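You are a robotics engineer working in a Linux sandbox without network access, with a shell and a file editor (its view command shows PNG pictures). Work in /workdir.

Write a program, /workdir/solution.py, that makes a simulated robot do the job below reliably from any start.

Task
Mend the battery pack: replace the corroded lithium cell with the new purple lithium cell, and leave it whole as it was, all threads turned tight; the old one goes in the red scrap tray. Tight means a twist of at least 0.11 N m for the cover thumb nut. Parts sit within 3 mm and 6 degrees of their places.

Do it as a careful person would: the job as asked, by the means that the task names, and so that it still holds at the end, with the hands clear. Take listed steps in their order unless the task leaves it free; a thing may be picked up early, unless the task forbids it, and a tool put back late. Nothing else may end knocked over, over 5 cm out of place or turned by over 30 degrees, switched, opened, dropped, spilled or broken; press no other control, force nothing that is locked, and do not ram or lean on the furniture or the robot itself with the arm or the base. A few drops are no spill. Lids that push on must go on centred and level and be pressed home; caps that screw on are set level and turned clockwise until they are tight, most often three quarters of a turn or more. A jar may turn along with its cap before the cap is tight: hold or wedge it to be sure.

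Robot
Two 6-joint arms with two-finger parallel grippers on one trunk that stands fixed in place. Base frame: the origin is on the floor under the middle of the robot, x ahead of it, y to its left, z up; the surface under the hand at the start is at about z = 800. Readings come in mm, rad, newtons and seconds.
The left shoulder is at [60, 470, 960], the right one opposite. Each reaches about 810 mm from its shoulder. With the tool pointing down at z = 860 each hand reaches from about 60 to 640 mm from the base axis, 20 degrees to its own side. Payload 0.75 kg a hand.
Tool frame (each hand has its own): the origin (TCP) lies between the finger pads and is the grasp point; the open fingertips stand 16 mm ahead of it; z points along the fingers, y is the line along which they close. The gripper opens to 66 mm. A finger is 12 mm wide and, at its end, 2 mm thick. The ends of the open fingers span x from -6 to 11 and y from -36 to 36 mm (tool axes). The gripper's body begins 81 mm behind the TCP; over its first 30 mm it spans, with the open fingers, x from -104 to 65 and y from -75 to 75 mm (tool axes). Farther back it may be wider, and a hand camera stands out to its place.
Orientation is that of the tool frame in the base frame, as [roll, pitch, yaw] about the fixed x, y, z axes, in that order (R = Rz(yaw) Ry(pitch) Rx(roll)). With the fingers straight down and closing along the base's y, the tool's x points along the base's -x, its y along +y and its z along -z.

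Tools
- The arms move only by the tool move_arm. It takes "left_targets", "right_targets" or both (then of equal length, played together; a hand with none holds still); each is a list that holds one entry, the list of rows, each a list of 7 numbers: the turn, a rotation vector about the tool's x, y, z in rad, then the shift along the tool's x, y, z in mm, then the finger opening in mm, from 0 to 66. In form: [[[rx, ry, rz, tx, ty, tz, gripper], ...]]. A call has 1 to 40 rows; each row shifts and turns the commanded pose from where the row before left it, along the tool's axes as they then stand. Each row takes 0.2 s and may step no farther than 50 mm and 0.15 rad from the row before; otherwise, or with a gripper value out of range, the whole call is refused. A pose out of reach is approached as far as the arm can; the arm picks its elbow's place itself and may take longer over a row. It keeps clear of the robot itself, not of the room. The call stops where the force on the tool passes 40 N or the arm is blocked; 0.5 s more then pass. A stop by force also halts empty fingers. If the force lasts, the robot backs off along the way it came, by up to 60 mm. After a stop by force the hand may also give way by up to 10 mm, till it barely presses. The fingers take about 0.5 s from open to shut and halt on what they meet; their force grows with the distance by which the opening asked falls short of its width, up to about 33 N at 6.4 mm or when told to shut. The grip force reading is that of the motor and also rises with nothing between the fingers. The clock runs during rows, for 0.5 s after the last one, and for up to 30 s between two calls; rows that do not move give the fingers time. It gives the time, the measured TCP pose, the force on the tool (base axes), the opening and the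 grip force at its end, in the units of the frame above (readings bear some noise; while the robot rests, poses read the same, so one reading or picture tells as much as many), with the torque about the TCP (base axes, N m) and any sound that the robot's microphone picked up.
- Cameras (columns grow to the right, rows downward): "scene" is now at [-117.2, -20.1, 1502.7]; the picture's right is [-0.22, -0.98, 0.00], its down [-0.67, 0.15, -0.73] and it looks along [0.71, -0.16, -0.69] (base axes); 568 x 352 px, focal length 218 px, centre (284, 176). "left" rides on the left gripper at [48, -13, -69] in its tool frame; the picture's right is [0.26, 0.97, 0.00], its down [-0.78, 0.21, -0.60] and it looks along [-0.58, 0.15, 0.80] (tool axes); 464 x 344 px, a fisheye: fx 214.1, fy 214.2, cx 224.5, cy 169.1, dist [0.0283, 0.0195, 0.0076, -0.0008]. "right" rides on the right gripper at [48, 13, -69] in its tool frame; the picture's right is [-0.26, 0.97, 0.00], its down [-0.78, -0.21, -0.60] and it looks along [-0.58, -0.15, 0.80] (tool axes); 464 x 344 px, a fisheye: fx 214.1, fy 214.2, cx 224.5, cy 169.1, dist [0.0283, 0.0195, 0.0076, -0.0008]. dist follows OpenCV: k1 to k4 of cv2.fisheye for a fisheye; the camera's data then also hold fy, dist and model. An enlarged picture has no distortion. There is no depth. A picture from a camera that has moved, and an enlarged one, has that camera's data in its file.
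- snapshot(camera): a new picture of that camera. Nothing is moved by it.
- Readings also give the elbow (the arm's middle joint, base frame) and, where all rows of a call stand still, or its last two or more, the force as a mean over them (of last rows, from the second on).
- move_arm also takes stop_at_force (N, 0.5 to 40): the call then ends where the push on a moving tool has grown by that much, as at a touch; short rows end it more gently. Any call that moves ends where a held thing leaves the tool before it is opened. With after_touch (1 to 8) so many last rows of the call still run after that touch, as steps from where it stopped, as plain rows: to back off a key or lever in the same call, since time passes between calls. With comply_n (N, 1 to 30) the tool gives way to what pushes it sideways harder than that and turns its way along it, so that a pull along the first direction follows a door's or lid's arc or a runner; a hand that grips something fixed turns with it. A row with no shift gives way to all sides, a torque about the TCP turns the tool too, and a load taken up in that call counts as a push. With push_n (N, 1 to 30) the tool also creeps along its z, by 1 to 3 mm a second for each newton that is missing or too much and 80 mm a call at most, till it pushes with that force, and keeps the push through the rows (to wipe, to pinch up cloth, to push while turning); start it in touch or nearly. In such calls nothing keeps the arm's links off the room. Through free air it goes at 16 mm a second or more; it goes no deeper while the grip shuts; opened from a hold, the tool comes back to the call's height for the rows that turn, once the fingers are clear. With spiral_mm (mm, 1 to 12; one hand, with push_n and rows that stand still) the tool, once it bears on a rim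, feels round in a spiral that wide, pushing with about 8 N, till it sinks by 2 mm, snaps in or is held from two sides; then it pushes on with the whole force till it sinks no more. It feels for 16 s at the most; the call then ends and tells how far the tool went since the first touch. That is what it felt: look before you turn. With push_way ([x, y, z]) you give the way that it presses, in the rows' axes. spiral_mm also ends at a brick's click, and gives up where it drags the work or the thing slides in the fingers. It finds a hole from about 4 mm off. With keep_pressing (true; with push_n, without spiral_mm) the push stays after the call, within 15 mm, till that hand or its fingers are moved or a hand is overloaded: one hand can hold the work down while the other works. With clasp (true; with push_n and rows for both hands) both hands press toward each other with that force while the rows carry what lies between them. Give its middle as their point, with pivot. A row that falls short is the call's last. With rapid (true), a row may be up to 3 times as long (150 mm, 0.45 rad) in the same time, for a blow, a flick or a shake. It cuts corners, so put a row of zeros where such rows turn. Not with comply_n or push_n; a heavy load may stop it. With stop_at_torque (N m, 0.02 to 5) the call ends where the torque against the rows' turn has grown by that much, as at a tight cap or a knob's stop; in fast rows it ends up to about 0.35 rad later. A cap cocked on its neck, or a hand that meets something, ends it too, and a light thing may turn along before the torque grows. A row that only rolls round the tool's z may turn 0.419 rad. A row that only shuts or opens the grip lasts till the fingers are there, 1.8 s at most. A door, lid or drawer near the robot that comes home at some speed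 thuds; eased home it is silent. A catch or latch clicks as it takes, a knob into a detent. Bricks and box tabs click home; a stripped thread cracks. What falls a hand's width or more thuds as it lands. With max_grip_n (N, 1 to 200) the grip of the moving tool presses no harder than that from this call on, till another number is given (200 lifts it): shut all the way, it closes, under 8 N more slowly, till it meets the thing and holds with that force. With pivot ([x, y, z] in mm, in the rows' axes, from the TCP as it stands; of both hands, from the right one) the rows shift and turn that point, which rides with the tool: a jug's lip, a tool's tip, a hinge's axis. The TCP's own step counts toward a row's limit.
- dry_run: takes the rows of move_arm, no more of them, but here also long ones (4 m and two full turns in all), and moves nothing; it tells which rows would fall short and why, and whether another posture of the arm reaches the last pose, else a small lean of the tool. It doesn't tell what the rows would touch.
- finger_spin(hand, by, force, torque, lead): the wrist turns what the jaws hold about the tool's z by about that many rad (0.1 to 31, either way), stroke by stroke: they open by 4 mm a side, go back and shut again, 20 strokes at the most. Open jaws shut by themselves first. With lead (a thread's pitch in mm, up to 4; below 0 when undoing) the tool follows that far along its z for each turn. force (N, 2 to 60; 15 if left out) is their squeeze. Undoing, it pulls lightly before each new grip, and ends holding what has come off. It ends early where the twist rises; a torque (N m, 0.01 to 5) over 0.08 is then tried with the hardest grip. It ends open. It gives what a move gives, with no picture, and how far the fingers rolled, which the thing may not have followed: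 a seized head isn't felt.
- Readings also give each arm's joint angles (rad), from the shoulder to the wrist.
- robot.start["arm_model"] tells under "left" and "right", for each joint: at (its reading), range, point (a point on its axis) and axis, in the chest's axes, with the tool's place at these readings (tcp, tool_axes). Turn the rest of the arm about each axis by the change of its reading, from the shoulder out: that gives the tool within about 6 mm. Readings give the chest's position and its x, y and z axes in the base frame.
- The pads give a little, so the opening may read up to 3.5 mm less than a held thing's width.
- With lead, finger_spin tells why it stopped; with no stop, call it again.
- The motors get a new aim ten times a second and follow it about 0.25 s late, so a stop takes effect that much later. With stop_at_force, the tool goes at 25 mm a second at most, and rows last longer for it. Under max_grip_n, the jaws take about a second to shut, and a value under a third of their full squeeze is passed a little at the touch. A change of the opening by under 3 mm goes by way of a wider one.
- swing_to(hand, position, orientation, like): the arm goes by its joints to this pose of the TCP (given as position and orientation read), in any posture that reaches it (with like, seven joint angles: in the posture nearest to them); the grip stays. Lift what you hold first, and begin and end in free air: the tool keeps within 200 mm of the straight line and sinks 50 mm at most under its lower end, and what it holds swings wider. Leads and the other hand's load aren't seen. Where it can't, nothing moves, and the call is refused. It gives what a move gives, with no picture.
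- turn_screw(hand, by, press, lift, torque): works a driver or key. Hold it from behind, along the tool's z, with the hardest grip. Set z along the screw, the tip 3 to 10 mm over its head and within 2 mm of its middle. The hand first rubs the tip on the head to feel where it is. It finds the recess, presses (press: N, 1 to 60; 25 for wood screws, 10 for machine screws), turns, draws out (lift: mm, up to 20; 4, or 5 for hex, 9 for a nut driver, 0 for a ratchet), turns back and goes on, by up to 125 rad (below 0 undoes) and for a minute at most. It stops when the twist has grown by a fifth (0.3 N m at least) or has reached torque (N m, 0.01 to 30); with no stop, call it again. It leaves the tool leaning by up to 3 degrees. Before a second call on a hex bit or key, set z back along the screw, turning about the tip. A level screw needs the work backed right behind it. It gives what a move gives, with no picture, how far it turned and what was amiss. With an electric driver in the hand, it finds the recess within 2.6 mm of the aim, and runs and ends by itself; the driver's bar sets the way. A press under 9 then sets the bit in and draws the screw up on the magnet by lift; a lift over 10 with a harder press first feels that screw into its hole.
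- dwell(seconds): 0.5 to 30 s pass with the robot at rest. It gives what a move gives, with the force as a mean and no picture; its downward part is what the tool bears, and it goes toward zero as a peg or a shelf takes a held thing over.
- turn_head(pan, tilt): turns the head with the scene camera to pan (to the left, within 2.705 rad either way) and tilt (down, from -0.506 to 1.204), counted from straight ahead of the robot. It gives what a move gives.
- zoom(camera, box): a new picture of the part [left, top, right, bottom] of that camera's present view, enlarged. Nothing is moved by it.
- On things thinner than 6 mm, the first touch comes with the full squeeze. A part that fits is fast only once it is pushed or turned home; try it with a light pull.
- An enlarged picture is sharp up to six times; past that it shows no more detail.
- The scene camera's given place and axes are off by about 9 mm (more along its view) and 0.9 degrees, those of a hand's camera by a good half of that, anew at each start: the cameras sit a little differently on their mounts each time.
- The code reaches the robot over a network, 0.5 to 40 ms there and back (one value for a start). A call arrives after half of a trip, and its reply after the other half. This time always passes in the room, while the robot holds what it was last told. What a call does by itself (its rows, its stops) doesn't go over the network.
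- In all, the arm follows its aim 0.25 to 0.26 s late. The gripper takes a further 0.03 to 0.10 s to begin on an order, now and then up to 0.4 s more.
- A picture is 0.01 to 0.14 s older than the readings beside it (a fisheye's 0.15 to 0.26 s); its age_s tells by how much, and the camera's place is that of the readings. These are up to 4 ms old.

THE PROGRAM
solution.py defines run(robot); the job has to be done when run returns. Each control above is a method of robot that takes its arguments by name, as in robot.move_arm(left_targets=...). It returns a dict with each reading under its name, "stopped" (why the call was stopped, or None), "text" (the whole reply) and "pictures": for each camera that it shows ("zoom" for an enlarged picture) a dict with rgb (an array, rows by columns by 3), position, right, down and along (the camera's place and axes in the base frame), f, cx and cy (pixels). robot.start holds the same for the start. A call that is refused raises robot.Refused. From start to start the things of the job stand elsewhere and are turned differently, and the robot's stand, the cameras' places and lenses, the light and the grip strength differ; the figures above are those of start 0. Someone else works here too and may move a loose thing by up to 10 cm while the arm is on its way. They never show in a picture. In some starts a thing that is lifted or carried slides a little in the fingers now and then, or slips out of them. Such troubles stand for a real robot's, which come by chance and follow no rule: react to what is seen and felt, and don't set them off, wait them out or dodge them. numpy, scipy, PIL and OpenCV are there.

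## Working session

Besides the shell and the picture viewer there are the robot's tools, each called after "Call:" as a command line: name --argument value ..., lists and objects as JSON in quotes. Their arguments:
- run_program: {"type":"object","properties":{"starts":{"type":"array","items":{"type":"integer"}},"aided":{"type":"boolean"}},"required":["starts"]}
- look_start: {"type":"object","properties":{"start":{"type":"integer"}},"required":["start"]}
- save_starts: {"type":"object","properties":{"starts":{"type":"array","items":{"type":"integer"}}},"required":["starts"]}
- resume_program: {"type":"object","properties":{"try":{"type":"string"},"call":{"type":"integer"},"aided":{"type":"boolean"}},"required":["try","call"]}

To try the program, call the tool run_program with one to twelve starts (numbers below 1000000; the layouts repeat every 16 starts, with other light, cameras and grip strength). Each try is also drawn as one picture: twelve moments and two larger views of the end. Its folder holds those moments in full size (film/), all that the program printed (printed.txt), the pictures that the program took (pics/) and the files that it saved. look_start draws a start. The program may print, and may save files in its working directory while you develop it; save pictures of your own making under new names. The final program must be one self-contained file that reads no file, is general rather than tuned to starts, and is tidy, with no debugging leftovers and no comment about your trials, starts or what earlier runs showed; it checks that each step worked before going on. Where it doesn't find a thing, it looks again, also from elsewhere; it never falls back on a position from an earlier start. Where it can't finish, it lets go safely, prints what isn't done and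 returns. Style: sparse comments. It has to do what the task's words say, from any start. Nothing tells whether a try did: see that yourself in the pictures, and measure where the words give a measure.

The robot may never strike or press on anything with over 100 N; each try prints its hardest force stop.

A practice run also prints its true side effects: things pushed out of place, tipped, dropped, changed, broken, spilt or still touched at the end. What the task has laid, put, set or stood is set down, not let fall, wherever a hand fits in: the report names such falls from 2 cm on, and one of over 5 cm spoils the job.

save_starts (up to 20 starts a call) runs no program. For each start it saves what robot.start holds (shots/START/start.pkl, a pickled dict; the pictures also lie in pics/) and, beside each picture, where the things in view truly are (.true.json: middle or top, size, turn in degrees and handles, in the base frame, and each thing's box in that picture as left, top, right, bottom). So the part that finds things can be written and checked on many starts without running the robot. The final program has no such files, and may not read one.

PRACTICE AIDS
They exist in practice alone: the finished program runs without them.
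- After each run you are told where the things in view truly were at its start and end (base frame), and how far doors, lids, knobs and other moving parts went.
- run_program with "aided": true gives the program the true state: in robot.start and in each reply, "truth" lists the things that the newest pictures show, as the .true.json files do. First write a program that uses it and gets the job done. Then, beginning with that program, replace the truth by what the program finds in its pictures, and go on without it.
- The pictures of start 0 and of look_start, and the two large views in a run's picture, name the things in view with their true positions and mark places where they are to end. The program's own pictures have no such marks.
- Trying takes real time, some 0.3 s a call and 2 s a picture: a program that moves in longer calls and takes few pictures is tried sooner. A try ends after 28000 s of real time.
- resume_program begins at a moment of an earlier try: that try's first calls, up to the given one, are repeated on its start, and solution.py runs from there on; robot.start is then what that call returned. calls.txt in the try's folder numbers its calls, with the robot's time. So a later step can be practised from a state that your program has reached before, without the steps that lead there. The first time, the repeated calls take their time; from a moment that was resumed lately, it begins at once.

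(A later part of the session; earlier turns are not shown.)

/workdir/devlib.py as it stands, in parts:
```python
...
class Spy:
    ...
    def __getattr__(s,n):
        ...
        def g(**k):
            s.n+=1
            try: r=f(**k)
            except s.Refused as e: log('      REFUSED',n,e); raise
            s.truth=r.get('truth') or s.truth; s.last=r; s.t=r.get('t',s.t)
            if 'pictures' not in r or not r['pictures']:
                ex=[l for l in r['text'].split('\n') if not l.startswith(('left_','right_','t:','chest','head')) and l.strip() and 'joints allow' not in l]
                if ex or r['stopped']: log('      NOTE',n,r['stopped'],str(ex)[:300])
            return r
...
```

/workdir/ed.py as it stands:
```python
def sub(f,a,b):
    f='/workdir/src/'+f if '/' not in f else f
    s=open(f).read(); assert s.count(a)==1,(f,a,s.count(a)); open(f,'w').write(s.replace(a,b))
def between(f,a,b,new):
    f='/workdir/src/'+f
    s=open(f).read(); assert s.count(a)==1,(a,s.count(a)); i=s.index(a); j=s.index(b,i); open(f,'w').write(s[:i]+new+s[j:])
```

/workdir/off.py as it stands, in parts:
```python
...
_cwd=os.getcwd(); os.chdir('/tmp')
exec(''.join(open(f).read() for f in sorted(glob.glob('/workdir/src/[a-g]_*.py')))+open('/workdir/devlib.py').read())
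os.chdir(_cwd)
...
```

```bash
cd /workdir/runs/028_start28; grep -v "shows\|survey\|centre\|CHECK" log.txt | cut -c1-230
```

```text
 652.3 #534 == tightening thumb nut 1 0
 653.2 #535       NOTE move_arm None ['stops so far: 1, the hardest at 45 N']
 656.6 #536       NOTE move_arm None ['stops so far: 1, the hardest at 45 N']
 659.2 #538       NOTE move_arm None ['stops so far: 1, the hardest at 45 N']
 660.6 #539       NOTE move_arm None ['stops so far: 1, the hardest at 45 N']
 661.3 #540       NOTE move_arm None ['stops so far: 1, the hardest at 45 N']
 663.9 #542       NOTE move_arm None ['stops so far: 1, the hardest at 45 N']
 664.7 #543       NOTE move_arm None ['stops so far: 1, the hardest at 45 N']
 664.7 #544 sight left the pack [296.  169.6 808.8] yaw 94.6 tilt 2.4 share [0.7  0.49 0.41 0.49 0.55 0.65 0.52] moved [-0.69 -4.2   9.87]
 667.2 #545       NOTE move_arm None ['stops so far: 1, the hardest at 45 N']
 668.6 #546       NOTE move_arm None ['stops so far: 1, the hardest at 45 N']
 669.3 #547       NOTE move_arm None ['stops so far: 1, the hardest at 45 N']
 671.9 #549       NOTE move_arm None ['stops so far: 1, the hardest at 45 N']
 672.7 #550       NOTE move_arm None ['stops so far: 1, the hardest at 45 N']
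 672.7 #551 sight left thumb nut 1 [312.3 315.6 798.9] yaw -22.0 share [1. 1. 1.] moved [ 0.52 -1.12 -1.14]
 675.3 #552       NOTE move_arm None ['stops so far: 1, the hardest at 45 N']
 678.1 #553       NOTE move_arm None ['stops so far: 1, the hardest at 45 N']
 678.9 #554       NOTE swing_to None ['stops so far: 1, the hardest at 45 N']
 679.7 #555       NOTE swing_to None ['stops so far: 1, the hardest at 45 N']
 680.5 #556       NOTE swing_to None ['stops so far: 1, the hardest at 45 N']
 681.3 #557       NOTE swing_to None ['stops so far: 1, the hardest at 45 N']
 681.3 #557 grasp thumb nut 1 miss [ 0.   -0.14 -0.05] q [0.54 0.18 2.24 0.   0.71 0.55] lean 0.00
 682.1 #558       NOTE move_arm None ['stops so far: 1, the hardest at 45 N']
 683.0 #559       NOTE move_arm None ['stops so far: 1, the hardest at 45 N']
 683.8 #560       NOTE move_arm None ['stops so far: 1, the hardest at 45 N']
 683.8 #561 regard thumb nut 1 share 0.58 [ 0.13  0.33 -0.01] [-0.02  0.01  0.  ] grip [-1.5   0.33 18.51]
 685.2 #562       NOTE move_arm None ['stops so far: 1, the hardest at 45 N']
 686.0 #563       NOTE move_arm None ['stops so far: 1, the hardest at 45 N']
 689.0 #564       NOTE move_arm None ['stops so far: 1, the hardest at 45 N']
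 689.7 #565       NOTE swing_to None ['stops so far: 1, the hardest at 45 N']
 690.5 #566       NOTE swing_to None ['stops so far: 1, the hardest at 45 N']
 691.3 #567       NOTE move_arm None ['stops so far: 1, the hardest at 45 N']
 691.3 #568    watch share 0.73 [ 1.4  -0.04 -0.04] 0.3
 691.3 #568 in hand 0.93 [-1.38  0.33 18.22] [-1.5   0.33 18.51]
 691.3 #568 stud 0.95 [ 1.07  0.25 -0.  ] nudge [0. 0. 0.] [0. 0. 0.]
 692.2 #569       NOTE swing_to None ['stops so far: 1, the hardest at 45 N']
 693.0 #570       NOTE swing_to None ['stops so far: 1, the hardest at 45 N']
 693.8 #571       NOTE swing_to None ['stops so far: 1, the hardest at 45 N']
 694.6 #572       NOTE swing_to None ['stops so far: 1, the hardest at 45 N']
 695.4 #573       NOTE swing_to None ['stops so far: 1, the hardest at 45 N']
 696.2 #574       NOTE swing_to None ['stops so far: 1, the hardest at 45 N']
 697.0 #575       NOTE swing_to None ['stops so far: 1, the hardest at 45 N']
 697.8 #576       NOTE swing_to None ['stops so far: 1, the hardest at 45 N']
 698.6 #577       NOTE swing_to None ['stops so far: 1, the hardest at 45 N']
 699.4 #578       NOTE swing_to None ['stops so far: 1, the hardest at 45 N']
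 700.2 #579       NOTE swing_to None ['stops so far: 1, the hardest at 45 N']
 700.2 #579    peck miss [-0.1  -0.13  0.09] depth 7.3 drift [ 0.27 -0.47]
 701.0 #580       NOTE move_arm None ['stops so far: 1, the hardest at 45 N']
 702.5 #581       NOTE move_arm None ['stops so far: 1, the hardest at 45 N']
 704.1 #582       NOTE move_arm None ['stops so far: 1, the hardest at 45 N']
 704.1 #582    do z 3.8 op 16.8 F 8 free 0.080 40.7:0.00 39.8:0.02
 704.8 #583       NOTE move_arm None ['stops so far: 1, the hardest at 45 N']
 706.3 #584       NOTE move_arm None ['stops so far: 1, the hardest at 45 N']
 707.0 #585       NOTE move_arm None ['stops so far: 1, the hardest at 45 N']
 710.8 #586       NOTE move_arm None ['stops so far: 1, the hardest at 45 N']
 711.5 #587       NOTE move_arm None ['stops so far: 1, the hardest at 45 N']
 711.5 #588    watch share 0.61 [-3.17  2.96  0.12] -2.3
 712.4 #589       NOTE swing_to None ['stops so far: 1, the hardest at 45 N']
 713.2 #590       NOTE swing_to None ['stops so far: 1, the hardest at 45 N']
 714.0 #591       NOTE move_arm None ['stops so far: 1, the hardest at 45 N']
 714.9 #592       NOTE move_arm None ['stops so far: 1, the hardest at 45 N']
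 715.7 #593       NOTE move_arm None ['stops so far: 1, the hardest at 45 N']
 717.2 #594       NOTE move_arm None ['stops so far: 1, the hardest at 45 N']
 718.8 #595       NOTE move_arm None ['stops so far: 1, the hardest at 45 N']
 720.3 #596       NOTE move_arm None ['stops so far: 1, the hardest at 45 N']
 721.9 #597       NOTE move_arm None ['stops so far: 1, the hardest at 45 N']
 723.4 #598       NOTE move_arm None ['stops so far: 1, the hardest at 45 N']
 723.4 #598    do z 2.7 op 16.5 F 2 free 0.060 38.6:0.00 37.4:-0.11 36.2:0.00 35.0:-0.07 34.0:-0.11
 724.2 #599       NOTE move_arm None ['stops so far: 1, the hardest at 45 N']
 725.1 #600       NOTE move_arm None ['stops so far: 1, the hardest at 45 N']
 725.9 #601       NOTE move_arm None ['stops so far: 1, the hardest at 45 N']
 729.6 #602       NOTE move_arm None ['stops so far: 1, the hardest at 45 N']
 730.4 #603       NOTE move_arm None ['stops so far: 1, the hardest at 45 N']
 730.4 #604    watch share 0.67 [ 1.01 -4.41 -0.05] -0.2
 731.3 #605       NOTE swing_to None ['stops so far: 1, the hardest at 45 N']
 732.1 #606       NOTE swing_to None ['stops so far: 1, the hardest at 45 N']
 732.8 #607       NOTE move_arm None ['stops so far: 1, the hardest at 45 N']
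 734.2 #608       NOTE move_arm None ['stops so far: 1, the hardest at 45 N']
 734.2 #608 TROUBLE tightening thumb nut 1 the fingers did not close on thumb nut 1
 734.9 #609       NOTE move_arm None ['stops so far: 1, the hardest at 45 N']
 735.9 #610       NOTE move_arm None ['stops so far: 1, the hardest at 45 N']
 736.8 #611       NOTE move_arm None ['stops so far: 1, the hardest at 45 N']
 736.8 #611 == tightening thumb nut 1 1
 738.1 #612       NOTE move_arm None ['stops so far: 1, the hardest at 45 N']
 739.0 #613       NOTE move_arm None ['stops so far: 1, the hardest at 45 N']
 741.0 #614       NOTE move_arm None ['stops so far: 1, the hardest at 45 N']
 741.7 #615       NOTE move_arm None ['stops so far: 1, the hardest at 45 N']
 744.3 #617       NOTE move_arm None ['stops so far: 1, the hardest at 45 N']
 745.1 #618       NOTE move_arm None ['stops so far: 1, the hardest at 45 N']
 745.1 #619 sight left the pack [297.6 174.7 798.8] yaw 96.4 share [0.77 0.77 0.77 0.59 0.87 0.87 0.56] moved [  2.35   6.58 -10.06]
 746.7 #620       NOTE move_arm None ['stops so far: 1, the hardest at 45 N']
 750.2 #621       NOTE move_arm None ['stops so far: 1, the hardest at 45 N']
 751.0 #622       NOTE move_arm None ['stops so far: 1, the hardest at 45 N']
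 751.0 #623    watch share 1.00 [-0.37 -0.09  0.06] -0.2
 751.9 #624       NOTE swing_to None ['stops so far: 1, the hardest at 45 N']
 752.7 #625       NOTE swing_to None ['stops so far: 1, the hardest at 45 N']
 753.4 #626       NOTE move_arm None ['stops so far: 1, the hardest at 45 N']
 754.4 #627       NOTE move_arm None ['stops so far: 1, the hardest at 45 N']
 755.1 #628       NOTE move_arm None ['stops so far: 1, the hardest at 45 N']
 756.7 #629       NOTE move_arm None ['stops so far: 1, the hardest at 45 N']
 758.2 #630       NOTE move_arm None ['stops so far: 1, the hardest at 45 N']
 759.7 #631       NOTE move_arm None ['stops so far: 1, the hardest at 45 N']
 761.3 #632       NOTE move_arm None ['stops so far: 1, the hardest at 45 N']
 762.8 #633       NOTE move_arm None ['stops so far: 1, the hardest at 45 N']
 762.8 #633    do z 4.3 op 15.8 F 5 free 0.030 32.9:-0.05 31.7:0.00 30.5:0.03 29.3:0.00 28.3:-0.01
 763.7 #634       NOTE move_arm None ['stops so far: 1, the hardest at 45 N']
 764.6 #635       NOTE move_arm None ['stops so far: 1, the hardest at 45 N']
 765.4 #636       NOTE move_arm None ['stops so far: 1, the hardest at 45 N']
 769.1 #637       NOTE move_arm None ['stops so far: 1, the hardest at 45 N']
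 769.9 #638       NOTE move_arm None ['stops so far: 1, the hardest at 45 N']
 769.9 #639    watch share 0.99 [-1.76  2.37  0.05] 0.8
 770.8 #640       NOTE swing_to None ['stops so far: 1, the hardest at 45 N']
 771.6 #641       NOTE swing_to None ['stops so far: 1, the hardest at 45 N']
 772.3 #642       NOTE move_arm None ['stops so far: 1, the hardest at 45 N']
 773.3 #643       NOTE move_arm None ['stops so far: 1, the hardest at 45 N']
 774.0 #644       NOTE move_arm None ['stops so far: 1, the hardest at 45 N']
 775.6 #645       NOTE move_arm None ['stops so far: 1, the hardest at 45 N']
 777.1 #646       NOTE move_arm None ['stops so far: 1, the hardest at 45 N']
 778.6 #647       NOTE move_arm None ['stops so far: 1, the hardest at 45 N']
 780.2 #648       NOTE move_arm None ['stops so far: 1, the hardest at 45 N']
 781.7 #649       NOTE move_arm None ['stops so far: 1, the hardest at 45 N']
 781.7 #649    do z 3.7 op 16.5 F 6 free 0.030 27.1:0.01 25.9:-0.01 24.7:0.00 23.5:-0.04 22.6:-0.01
 782.5 #650       NOTE move_arm None ['stops so far: 1, the hardest at 45 N']
 783.4 #651       NOTE move_arm None ['stops so far: 1, the hardest at 45 N']
 784.2 #652       NOTE move_arm None ['stops so far: 1, the hardest at 45 N']
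 787.9 #653       NOTE move_arm None ['stops so far: 1, the hardest at 45 N']
 788.7 #654       NOTE move_arm None ['stops so far: 1, the hardest at 45 N']
 788.7 #655    watch share 1.00 [-0.37  0.65  0.04] 0.6
 789.6 #656       NOTE swing_to None ['stops so far: 1, the hardest at 45 N']
 790.4 #657       NOTE swing_to None ['stops so far: 1, the hardest at 45 N']
 791.2 #658       NOTE swing_to None ['stops so far: 1, the hardest at 45 N']
 792.0 #659       NOTE swing_to None ['stops so far: 1, the hardest at 45 N']
 792.7 #660       NOTE move_arm None ['stops so far: 1, the hardest at 45 N']
 793.7 #661       NOTE move_arm None ['stops so far: 1, the hardest at 45 N']
 794.4 #662       NOTE move_arm None ['stops so far: 1, the hardest at 45 N']
 796.0 #663       NOTE move_arm None ['stops so far: 1, the hardest at 45 N']
 796.7 #664       NOTE move_arm None ['stops so far: 1, the hardest at 45 N']
 797.5 #665       NOTE move_arm None ['stops so far: 1, the hardest at 45 N']
 799.0 #666       NOTE move_arm None ['stops so far: 1, the hardest at 45 N']
 800.5 #667       NOTE move_arm None ['stops so far: 1, the hardest at 45 N']
 802.1 #668       NOTE move_arm None ['stops so far: 1, the hardest at 45 N']
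 803.6 #669       NOTE move_arm None ['stops so far: 1, the hardest at 45 N']
 804.4 #670       NOTE move_arm None ['stops so far: 1, the hardest at 45 N']
 805.1 #671       NOTE move_arm None ['stops so far: 1, the hardest at 45 N']
 805.1 #671    do z 4.5 op 16.8 F 6 free 0.030 21.5:0.05 20.2:-0.02 19.0:-0.02 17.8:0.00 16.9:0.02
 805.9 #672       NOTE move_arm None ['stops so far: 1, the hardest at 45 N']
 806.8 #673       NOTE move_arm None ['stops so far: 1, the hardest at 45 N']
 807.6 #674       NOTE move_arm None ['stops so far: 1, the hardest at 45 N']
 811.3 #675       NOTE move_arm None ['stops so far: 1, the hardest at 45 N']
 812.0 #676       NOTE move_arm None ['stops so far: 1, the hardest at 45 N']
 812.0 #677    watch share 0.99 [0.01 0.79 0.05] 0.3
 813.0 #678       NOTE swing_to None ['stops so far: 1, the hardest at 45 N']
 813.8 #679       NOTE swing_to None ['stops so far: 1, the hardest at 45 N']
 814.5 #680       NOTE move_arm None ['stops so far: 1, the hardest at 45 N']
 815.4 #681       NOTE move_arm None ['stops so far: 1, the hardest at 45 N']
 816.2 #682       NOTE move_arm None ['stops so far: 1, the hardest at 45 N']
 817.7 #683       NOTE move_arm None ['stops so far: 1, the hardest at 45 N']
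 819.3 #684       NOTE move_arm None ['stops so far: 1, the hardest at 45 N']
 820.0 #685       NOTE move_arm None ['stops so far: 1, the hardest at 45 N']
 820.8 #686       NOTE move_arm None ['stops so far: 1, the hardest at 45 N']
 822.3 #687       NOTE move_arm None ['stops so far: 1, the hardest at 45 N']
 823.9 #688       NOTE move_arm None ['stops so far: 1, the hardest at 45 N']
 825.4 #689       NOTE move_arm None ['stops so far: 1, the hardest at 45 N']
 825.4 #689    do z 4.4 op 15.8 F 6 free 0.030 15.7:-0.02 14.5:0.03 13.3:-0.02 12.2:-0.02 11.2:0.00
 826.2 #690       NOTE move_arm None ['stops so far: 1, the hardest at 45 N']
 827.1 #691       NOTE move_arm None ['stops so far: 1, the hardest at 45 N']
 827.9 #692       NOTE move_arm None ['stops so far: 1, the hardest at 45 N']
 831.6 #693       NOTE move_arm None ['stops so far: 1, the hardest at 45 N']
 832.3 #694       NOTE move_arm None ['stops so far: 1, the hardest at 45 N']
 832.3 #695    watch share 0.99 [1.68 1.82 0.05] 3.4
 833.2 #696       NOTE swing_to None ['stops so far: 1, the hardest at 45 N']
 834.0 #697       NOTE swing_to None ['stops so far: 1, the hardest at 45 N']
 834.8 #698       NOTE move_arm None ['stops so far: 1, the hardest at 45 N']
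 835.7 #699       NOTE move_arm None ['stops so far: 1, the hardest at 45 N']
 836.5 #700       NOTE move_arm None ['stops so far: 1, the hardest at 45 N']
 838.0 #701       NOTE move_arm None ['stops so far: 1, the hardest at 45 N']
 838.8 #702       NOTE move_arm None ['stops so far: 1, the hardest at 45 N']
 839.5 #703       NOTE move_arm None ['stops so far: 1, the hardest at 45 N']
 840.5 #704       NOTE move_arm None ['stops so far: 1, the hardest at 45 N']
 841.2 #705       NOTE move_arm None ['stops so far: 1, the hardest at 45 N']
 841.9 #706       NOTE move_arm None ['stops so far: 1, the hardest at 45 N']
 843.5 #707       NOTE move_arm None ['stops so far: 1, the hardest at 45 N']
 845.0 #708       NOTE move_arm None ['stops so far: 1, the hardest at 45 N']
 845.8 #709       NOTE move_arm None ['stops so far: 1, the hardest at 45 N']
 846.5 #710       NOTE move_arm None ['stops so far: 1, the hardest at 45 N']
 847.5 #711       NOTE move_arm None ['stops so far: 1, the hardest at 45 N']
 848.2 #712       NOTE move_arm None ['stops so far: 1, the hardest at 45 N']
 849.0 #713       NOTE move_arm None ['stops so far: 1, the hardest at 45 N']
 849.9 #714       NOTE move_arm None ['stops so far: 1, the hardest at 45 N']
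 850.6 #715       NOTE move_arm None ['stops so far: 1, the hardest at 45 N']
 851.4 #716       NOTE move_arm None ['stops so far: 1, the hardest at 45 N']
 852.3 #717       NOTE move_arm None ['stops so far: 1, the hardest at 45 N']
< truncated lines 194-534 >
...]
1173.9 #1048       NOTE move_arm None ['stops so far: 1, the hardest at 45 N']
1174.8 #1049       NOTE move_arm None ['stops so far: 1, the hardest at 45 N']
1175.6 #1050       NOTE move_arm None ['stops so far: 1, the hardest at 45 N']
1176.3 #1051       NOTE move_arm None ['stops so far: 1, the hardest at 45 N']
1177.3 #1052       NOTE move_arm None ['stops so far: 1, the hardest at 45 N']
1178.0 #1053       NOTE move_arm None ['stops so far: 1, the hardest at 45 N']
1178.8 #1054       NOTE move_arm None ['stops so far: 1, the hardest at 45 N']
1179.7 #1055       NOTE move_arm None ['stops so far: 1, the hardest at 45 N']
1179.7 #1055    do z 2.0 op 15.8 F 16 free 0.030 7.5:-0.02 7.1:0.06 7.0:-0.01 6.7:0.01 6.3:0.01 6.0:0.07 5.9:0.01 5.5:0.01 5.2:0.07 5.1:0.05 5.0:-0.03 4.6:0.04
1180.4 #1056       NOTE move_arm None ['stops so far: 1, the hardest at 45 N']
1181.7 #1057       NOTE move_arm None ['stops so far: 1, the hardest at 45 N']
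1182.4 #1058       NOTE move_arm None ['stops so far: 1, the hardest at 45 N']
1185.0 #1059       NOTE move_arm None ['stops so far: 1, the hardest at 45 N']
1185.7 #1060       NOTE move_arm None ['stops so far: 1, the hardest at 45 N']
1185.7 #1061    watch share 1.00 [-0.56  0.2   0.  ] -0.0
1186.6 #1062       NOTE swing_to None ['stops so far: 1, the hardest at 45 N']
1187.4 #1063       NOTE swing_to None ['stops so far: 1, the hardest at 45 N']
1188.2 #1064       NOTE swing_to None ['stops so far: 1, the hardest at 45 N']
1189.0 #1065       NOTE swing_to None ['stops so far: 1, the hardest at 45 N']
1189.8 #1066       NOTE swing_to None ['stops so far: 1, the hardest at 45 N']
1190.6 #1067       NOTE swing_to None ['stops so far: 1, the hardest at 45 N']
1191.4 #1068       NOTE swing_to None ['stops so far: 1, the hardest at 45 N']
1192.2 #1069       NOTE swing_to None ['stops so far: 1, the hardest at 45 N']
1192.9 #1070       NOTE move_arm None ['stops so far: 1, the hardest at 45 N']
1193.9 #1071       NOTE move_arm None ['stops so far: 1, the hardest at 45 N']
1194.6 #1072       NOTE move_arm None ['stops so far: 1, the hardest at 45 N']
1195.5 #1073       NOTE move_arm None ['stops so far: 1, the hardest at 45 N']
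1196.3 #1074       NOTE move_arm None ['stops so far: 1, the hardest at 45 N']
1197.0 #1075       NOTE move_arm None ['stops so far: 1, the hardest at 45 N']
1198.0 #1076       NOTE move_arm None ['stops so far: 1, the hardest at 45 N']
1198.7 #1077       NOTE move_arm None ['stops so far: 1, the hardest at 45 N']
1199.5 #1078       NOTE move_arm None ['stops so far: 1, the hardest at 45 N']
1200.4 #1079       NOTE move_arm None ['stops so far: 1, the hardest at 45 N']
1201.4 #1080       NOTE move_arm None ['stops so far: 1, the hardest at 45 N']
1202.1 #1081       NOTE move_arm None ['stops so far: 1, the hardest at 45 N']
1202.8 #1082       NOTE move_arm None ['stops so far: 1, the hardest at 45 N']
1203.8 #1083       NOTE move_arm None ['stops so far: 1, the hardest at 45 N']
1204.5 #1084       NOTE move_arm None ['stops so far: 1, the hardest at 45 N']
1205.3 #1085       NOTE move_arm None ['stops so far: 1, the hardest at 45 N']
1206.2 #1086       NOTE move_arm None ['stops so far: 1, the hardest at 45 N']
1207.0 #1087       NOTE move_arm None ['stops so far: 1, the hardest at 45 N']
1207.7 #1088       NOTE move_arm None ['stops so far: 1, the hardest at 45 N']
1208.7 #1089       NOTE move_arm None ['stops so far: 1, the hardest at 45 N']
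1209.4 #1090       NOTE move_arm None ['stops so far: 1, the hardest at 45 N']
1210.1 #1091       NOTE move_arm None ['stops so far: 1, the hardest at 45 N']
1211.1 #1092       NOTE move_arm None ['stops so far: 1, the hardest at 45 N']
1211.8 #1093       NOTE move_arm None ['stops so far: 1, the hardest at 45 N']
1212.6 #1094       NOTE move_arm None ['stops so far: 1, the hardest at 45 N']
1212.6 #1094    do z 3.5 op 15.8 F 17 free 0.030 4.3:0.06 4.2:0.01 3.9:0.03 3.5:0.07 3.4:0.07 3.3:0.10 3.2:0.16 3.2:0.16
1213.3 #1095       NOTE move_arm None ['stops so far: 1, the hardest at 45 N']
1214.3 #1096       NOTE move_arm None ['stops so far: 1, the hardest at 45 N']
1215.0 #1097       NOTE move_arm None ['stops so far: 1, the hardest at 45 N']
1215.0 #1098    watch share 0.99 [-0.81  0.28  0.01] -0.6
1215.0 #1098 == trying thumb nut 1 again 0
1216.0 #1099       NOTE move_arm None ['stops so far: 1, the hardest at 45 N']
1217.2 #1100       NOTE move_arm None ['stops so far: 1, the hardest at 45 N']
1218.1 #1101       NOTE move_arm None ['stops so far: 1, the hardest at 45 N']
1218.9 #1102       NOTE move_arm None ['stops so far: 1, the hardest at 45 N']
1221.5 #1104       NOTE move_arm None ['stops so far: 1, the hardest at 45 N']
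1222.2 #1105       NOTE move_arm None ['stops so far: 1, the hardest at 45 N']
1222.2 #1106 sight left the pack [292.6 182.9 798.9] yaw 100.8 tilt 0.6 share [0.87 0.87 0.87] moved [-0.11 -0.17  0.22]
1223.7 #1107       NOTE move_arm None ['stops so far: 1, the hardest at 45 N']
1227.2 #1108       NOTE move_arm None ['stops so far: 1, the hardest at 45 N']
1228.0 #1109       NOTE move_arm None ['stops so far: 1, the hardest at 45 N']
1228.0 #1110    watch share 0.99 [-0.13  0.02 -0.01] 0.1
1228.8 #1111       NOTE swing_to None ['stops so far: 1, the hardest at 45 N']
1229.7 #1112       NOTE swing_to None ['stops so far: 1, the hardest at 45 N']
1230.4 #1113       NOTE move_arm None ['stops so far: 1, the hardest at 45 N']
1231.3 #1114       NOTE move_arm None ['stops so far: 1, the hardest at 45 N']
1232.1 #1115       NOTE move_arm None ['stops so far: 1, the hardest at 45 N']
1233.0 #1116       NOTE move_arm None ['stops so far: 1, the hardest at 45 N']
1233.8 #1117       NOTE move_arm None ['stops so far: 1, the hardest at 45 N']
1234.6 #1118       NOTE move_arm None ['stops so far: 1, the hardest at 45 N']
1235.6 #1119       NOTE move_arm None ['stops so far: 1, the hardest at 45 N']
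1236.3 #1120       NOTE move_arm None ['stops so far: 1, the hardest at 45 N']
1237.0 #1121       NOTE move_arm None ['stops so far: 1, the hardest at 45 N']
1238.0 #1122       NOTE move_arm None ['stops so far: 1, the hardest at 45 N']
1238.7 #1123       NOTE move_arm None ['stops so far: 1, the hardest at 45 N']
1239.5 #1124       NOTE move_arm None ['stops so far: 1, the hardest at 45 N']
1239.5 #1124    do z 1.9 op 15.8 F 17 free 0.030 -0.1:0.06 -0.2:0.02 -0.5:0.18
1240.2 #1125       NOTE move_arm None ['stops so far: 1, the hardest at 45 N']
1241.5 #1126       NOTE move_arm None ['stops so far: 1, the hardest at 45 N']
1242.2 #1127       NOTE move_arm None ['stops so far: 1, the hardest at 45 N']
1243.6 #1128       NOTE move_arm None ['stops so far: 1, the hardest at 45 N']
1244.3 #1129       NOTE move_arm None ['stops so far: 1, the hardest at 45 N']
1244.3 #1130    watch share 0.98 [-0.48  0.37  0.01] -0.4
1245.2 #1131       NOTE swing_to None ['stops so far: 1, the hardest at 45 N']
1246.0 #1132       NOTE swing_to None ['stops so far: 1, the hardest at 45 N']
1246.8 #1133       NOTE move_arm None ['stops so far: 1, the hardest at 45 N']
1247.7 #1134       NOTE move_arm None ['stops so far: 1, the hardest at 45 N']
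1248.5 #1135       NOTE move_arm None ['stops so far: 1, the hardest at 45 N']
1249.4 #1136       NOTE move_arm None ['stops so far: 1, the hardest at 45 N']
1250.2 #1137       NOTE move_arm None ['stops so far: 1, the hardest at 45 N']
1250.9 #1138       NOTE move_arm None ['stops so far: 1, the hardest at 45 N']
1251.8 #1139       NOTE move_arm None ['stops so far: 1, the hardest at 45 N']
1252.6 #1140       NOTE move_arm None ['stops so far: 1, the hardest at 45 N']
1253.3 #1141       NOTE move_arm None ['stops so far: 1, the hardest at 45 N']
1253.3 #1141    do z 1.5 op 15.8 F 13 free 0.030 -0.9:0.05 -1.2:0.15
1254.1 #1142       NOTE move_arm None ['stops so far: 1, the hardest at 45 N']
1255.0 #1143       NOTE move_arm None ['stops so far: 1, the hardest at 45 N']
1255.8 #1144       NOTE move_arm None ['stops so far: 1, the hardest at 45 N']
1257.1 #1145       NOTE move_arm None ['stops so far: 1, the hardest at 45 N']
1257.8 #1146       NOTE move_arm None ['stops so far: 1, the hardest at 45 N']
1257.8 #1147    watch share 1.00 [-7.05 -0.06 -0.04] -7.6
1258.8 #1148       NOTE swing_to None ['stops so far: 1, the hardest at 45 N']
1259.5 #1149       NOTE swing_to None ['stops so far: 1, the hardest at 45 N']
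1260.3 #1150       NOTE move_arm None ['stops so far: 1, the hardest at 45 N']
1261.2 #1151       NOTE move_arm None ['stops so far: 1, the hardest at 45 N']
1262.0 #1152       NOTE move_arm None ['stops so far: 1, the hardest at 45 N']
1262.9 #1153       NOTE move_arm None ['stops so far: 1, the hardest at 45 N']
1263.7 #1154       NOTE move_arm None ['stops so far: 1, the hardest at 45 N']
1264.4 #1155       NOTE move_arm None ['stops so far: 1, the hardest at 45 N']
1265.4 #1156       NOTE move_arm None ['stops so far: 1, the hardest at 45 N']
1266.1 #1157       NOTE move_arm None ['stops so far: 1, the hardest at 45 N']
1266.9 #1158       NOTE move_arm None ['stops so far: 1, the hardest at 45 N']
1267.8 #1159       NOTE move_arm None ['stops so far: 1, the hardest at 45 N']
1268.5 #1160       NOTE move_arm None ['stops so far: 1, the hardest at 45 N']
1269.3 #1161       NOTE move_arm None ['stops so far: 1, the hardest at 45 N']
1270.2 #1162       NOTE move_arm None ['stops so far: 1, the hardest at 45 N']
1271.0 #1163       NOTE move_arm None ['stops so far: 1, the hardest at 45 N']
1271.8 #1164       NOTE move_arm None ['stops so far: 1, the hardest at 45 N']
1272.7 #1165       NOTE move_arm None ['stops so far: 1, the hardest at 45 N']
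1273.4 #1166       NOTE move_arm None ['stops so far: 1, the hardest at 45 N']
1274.2 #1167       NOTE move_arm None ['stops so far: 1, the hardest at 45 N']
1274.2 #1167    do z 1.2 op 16.0 F 10 free 0.030 -1.5:0.16 -1.6:0.13 -1.7:0.09 -1.8:0.06 -1.9:0.01
1274.9 #1168       NOTE move_arm None ['stops so far: 1, the hardest at 45 N']
1275.9 #1169       NOTE move_arm None ['stops so far: 1, the hardest at 45 N']
1276.6 #1170       NOTE move_arm None ['stops so far: 1, the hardest at 45 N']
1278.0 #1171       NOTE move_arm None ['stops so far: 1, the hardest at 45 N']
1278.7 #1172       NOTE move_arm None ['stops so far: 1, the hardest at 45 N']
1278.7 #1173    watch share 1.00 [-4.14  0.32 -0.04] -4.4
1279.6 #1174       NOTE swing_to None ['stops so far: 1, the hardest at 45 N']
1280.4 #1175       NOTE swing_to None ['stops so far: 1, the hardest at 45 N']
1281.2 #1176       NOTE move_arm None ['stops so far: 1, the hardest at 45 N']
1282.1 #1177       NOTE move_arm None ['stops so far: 1, the hardest at 45 N']
1282.9 #1178       NOTE move_arm None ['stops so far: 1, the hardest at 45 N']
1283.8 #1179       NOTE move_arm None ['stops so far: 1, the hardest at 45 N']
1284.5 #1180       NOTE move_arm None ['stops so far: 1, the hardest at 45 N']
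1285.3 #1181       NOTE move_arm None ['stops so far: 1, the hardest at 45 N']
1286.2 #1182       NOTE move_arm None ['stops so far: 1, the hardest at 45 N']
1287.0 #1183       NOTE move_arm None ['stops so far: 1, the hardest at 45 N']
1287.7 #1184       NOTE move_arm None ['stops so far: 1, the hardest at 45 N']
1288.7 #1185       NOTE move_arm None ['stops so far: 1, the hardest at 45 N']
1289.4 #1186       NOTE move_arm None ['stops so far: 1, the hardest at 45 N']
1290.2 #1187       NOTE move_arm None ['stops so far: 1, the hardest at 45 N']
1290.2 #1187    do z 4.0 op 15.8 F 15 free 0.030 -2.2:0.20 -2.3:0.19 -2.4:0.17
1290.9 #1188       NOTE move_arm None ['stops so far: 1, the hardest at 45 N']
1291.8 #1189       NOTE move_arm None ['stops so far: 1, the hardest at 45 N']
1292.6 #1190       NOTE move_arm None ['stops so far: 1, the hardest at 45 N']
1292.6 #1191    watch share 0.99 [-15.58   1.79  -0.09] -17.3
1292.6 #1191 == putting the pack back in its place 0
1293.7 #1192       NOTE move_arm None ['stops so far: 1, the hardest at 45 N']
1298.0 #1193       NOTE move_arm None ['stops so far: 1, the hardest at 45 N']
1300.6 #1195       NOTE move_arm None ['stops so far: 1, the hardest at 45 N']
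1301.5 #1196       NOTE move_arm None ['stops so far: 1, the hardest at 45 N']
1302.3 #1197       NOTE move_arm None ['stops so far: 1, the hardest at 45 N']
1304.9 #1199       NOTE move_arm None ['stops so far: 1, the hardest at 45 N']
1305.6 #1200       NOTE move_arm None ['stops so far: 1, the hardest at 45 N']
1305.6 #1201 sight left the pack [265.9 184.  798.6] yaw 71.6 tilt 0.7 share [0.87 0.87 0.87] moved [ 0.68 -1.31 -0.15]
1305.6 #1201 move the pack [ 3.49 40.45]
1306.7 #1202       NOTE move_arm None ['stops so far: 1, the hardest at 45 N']
1307.7 #1203       NOTE move_arm None ['stops so far: 1, the hardest at 45 N']
1308.4 #1204       NOTE move_arm None ['stops so far: 1, the hardest at 45 N']
1311.0 #1206       NOTE move_arm None ['stops so far: 1, the hardest at 45 N']
1311.8 #1207       NOTE move_arm None ['stops so far: 1, the hardest at 45 N']
1311.8 #1208 sight left the pack [265.6 183.9 798.7] yaw 71.6 tilt 0.6 share [0.87 0.87 0.87] moved [-0.29 -0.09  0.03]
1315.2 #1209       NOTE move_arm None ['stops so far: 1, the hardest at 45 N']
1316.8 #1210       NOTE move_arm None ['stops so far: 1, the hardest at 45 N']
1317.6 #1211       NOTE swing_to None ['stops so far: 1, the hardest at 45 N']
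1318.4 #1212       NOTE swing_to None ['stops so far: 1, the hardest at 45 N']
1318.4 #1212 grasp the pack miss [-0.2  -0.19 -0.26] q [ 0.94  0.19  1.98 -0.01  0.96 -0.95] lean 0.01
1319.1 #1213       NOTE move_arm None ['stops so far: 1, the hardest at 45 N']
1320.6 #1214       NOTE move_arm None ['stops so far: 1, the hardest at 45 N']
1321.9 #1215       NOTE move_arm None ['stops so far: 1, the hardest at 45 N']
1322.7 #1216       NOTE move_arm None ['stops so far: 1, the hardest at 45 N']
1323.8 #1217       NOTE move_arm None ['stops so far: 1, the hardest at 45 N']
1324.6 #1218       NOTE move_arm None ['stops so far: 1, the hardest at 45 N']
1324.6 #1219 regard the pack share 1.00 [0.64 0.58 0.68] [ 0.6  -0.16 -0.27] grip [ 2.62 -0.58 73.09]
1325.6 #1220       NOTE move_arm None ['stops so far: 1, the hardest at 45 N']
1327.1 #1221       NOTE move_arm None ['stops so far: 1, the hardest at 45 N']
1327.1 #1221 put the pack [298.7 159.8 800. ] yaw 85.9 height -1.0
1327.9 #1222       NOTE move_arm None ['stops so far: 1, the hardest at 45 N']
1328.8 #1223       NOTE move_arm None ['stops so far: 1, the hardest at 45 N']
1330.2 #1224       NOTE move_arm None ['stops so far: 1, the hardest at 45 N']
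1331.1 #1225       NOTE move_arm None ['stops so far: 1, the hardest at 45 N']
1335.0 #1226       NOTE move_arm None ['stops so far: 1, the hardest at 45 N']
1335.0 #1227 END [('tery case', [322.0, 162.0, 849.0], -93.0, 0), ('hium cell', [322.0, 161.0, 838.0], -25.0, 0), ('ery cover', [321.0, 161.0, 865.0], -93.0, 0), ('thumb nut', [325.0, 209.0, 894.0], -97.0, 0), ('thumb nut', [320.0
```

```bash
cd /workdir; python3 - <<'EOF'
import sys; sys.path.insert(0,'/workdir')
from ed import *
sub('/workdir/devlib.py',"('left_','right_','t:','chest','head')","('left_','right_','t:','chest','head','stops so far')")
EOF
grep -v "NOTE\|shows\|survey\|centre\|CHECK" runs/028_start28/log.txt | awk '$1>830 && $1<1010' | cut -c8-210 | head -24
```

```text
#695    watch share 0.99 [1.68 1.82 0.05] 3.4
#736    do z 2.4 op 15.5 F 15 free 0.030 10.0:0.05 9.9:-0.01 8.7:0.00 7.5:0.05 7.4:0.02 7.3:0.04 7.2:0.05 7.1:0.04 7.0:0.05 6.9:0.02 6.6:0.03 6.2:-0.01 5.9:0.05 5.5:0.02
#742    watch share 1.00 [-0.07  0.53  0.05] 0.2
#796    do z 3.0 op 15.8 F 16 free 0.030 3.5:0.00 3.1:-0.01 2.8:0.02 2.4:0.03 2.1:0.06 2.0:0.04 1.9:0.07 1.8:0.03 1.7:0.06 1.6:0.06 1.5:0.04 1.4:0.06 1.3:0.05 1.2:0.03
#802    watch share 1.00 [-0.15  0.84  0.03] 0.9
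#864    do z 2.6 op 16.5 F 20 free 0.030 -1.6:0.04 -1.9:0.04 -2.3:0.04 -2.6:0.07 -2.7:0.04 -2.8:0.07 -2.9:-0.00 -3.3:0.00 -3.6:0.06 -3.7:0.08 -3.8:0.09 -3.9:0.10 -4.0:0.17 -4.1:0.15
#868    watch share 1.00 [-0.51  0.19  0.  ] -0.2
#868 == tightening thumb nut 2 0
#878 sight left the pack [296.7 182.1 798.7] yaw 102.3 share [0.87 0.87 0.87] moved [ 0.59  0.3  -0.48]
#885 sight left thumb nut 2 [262.6  21.7 798.4] yaw -73.9 share [1. 1. 1.] moved [-1.27  1.6  -1.55]
#889 grasp thumb nut 2 miss [-0.1   0.26 -0.91] q [1.13 0.69 1.36 0.   1.1  0.62] lean 0.00
```

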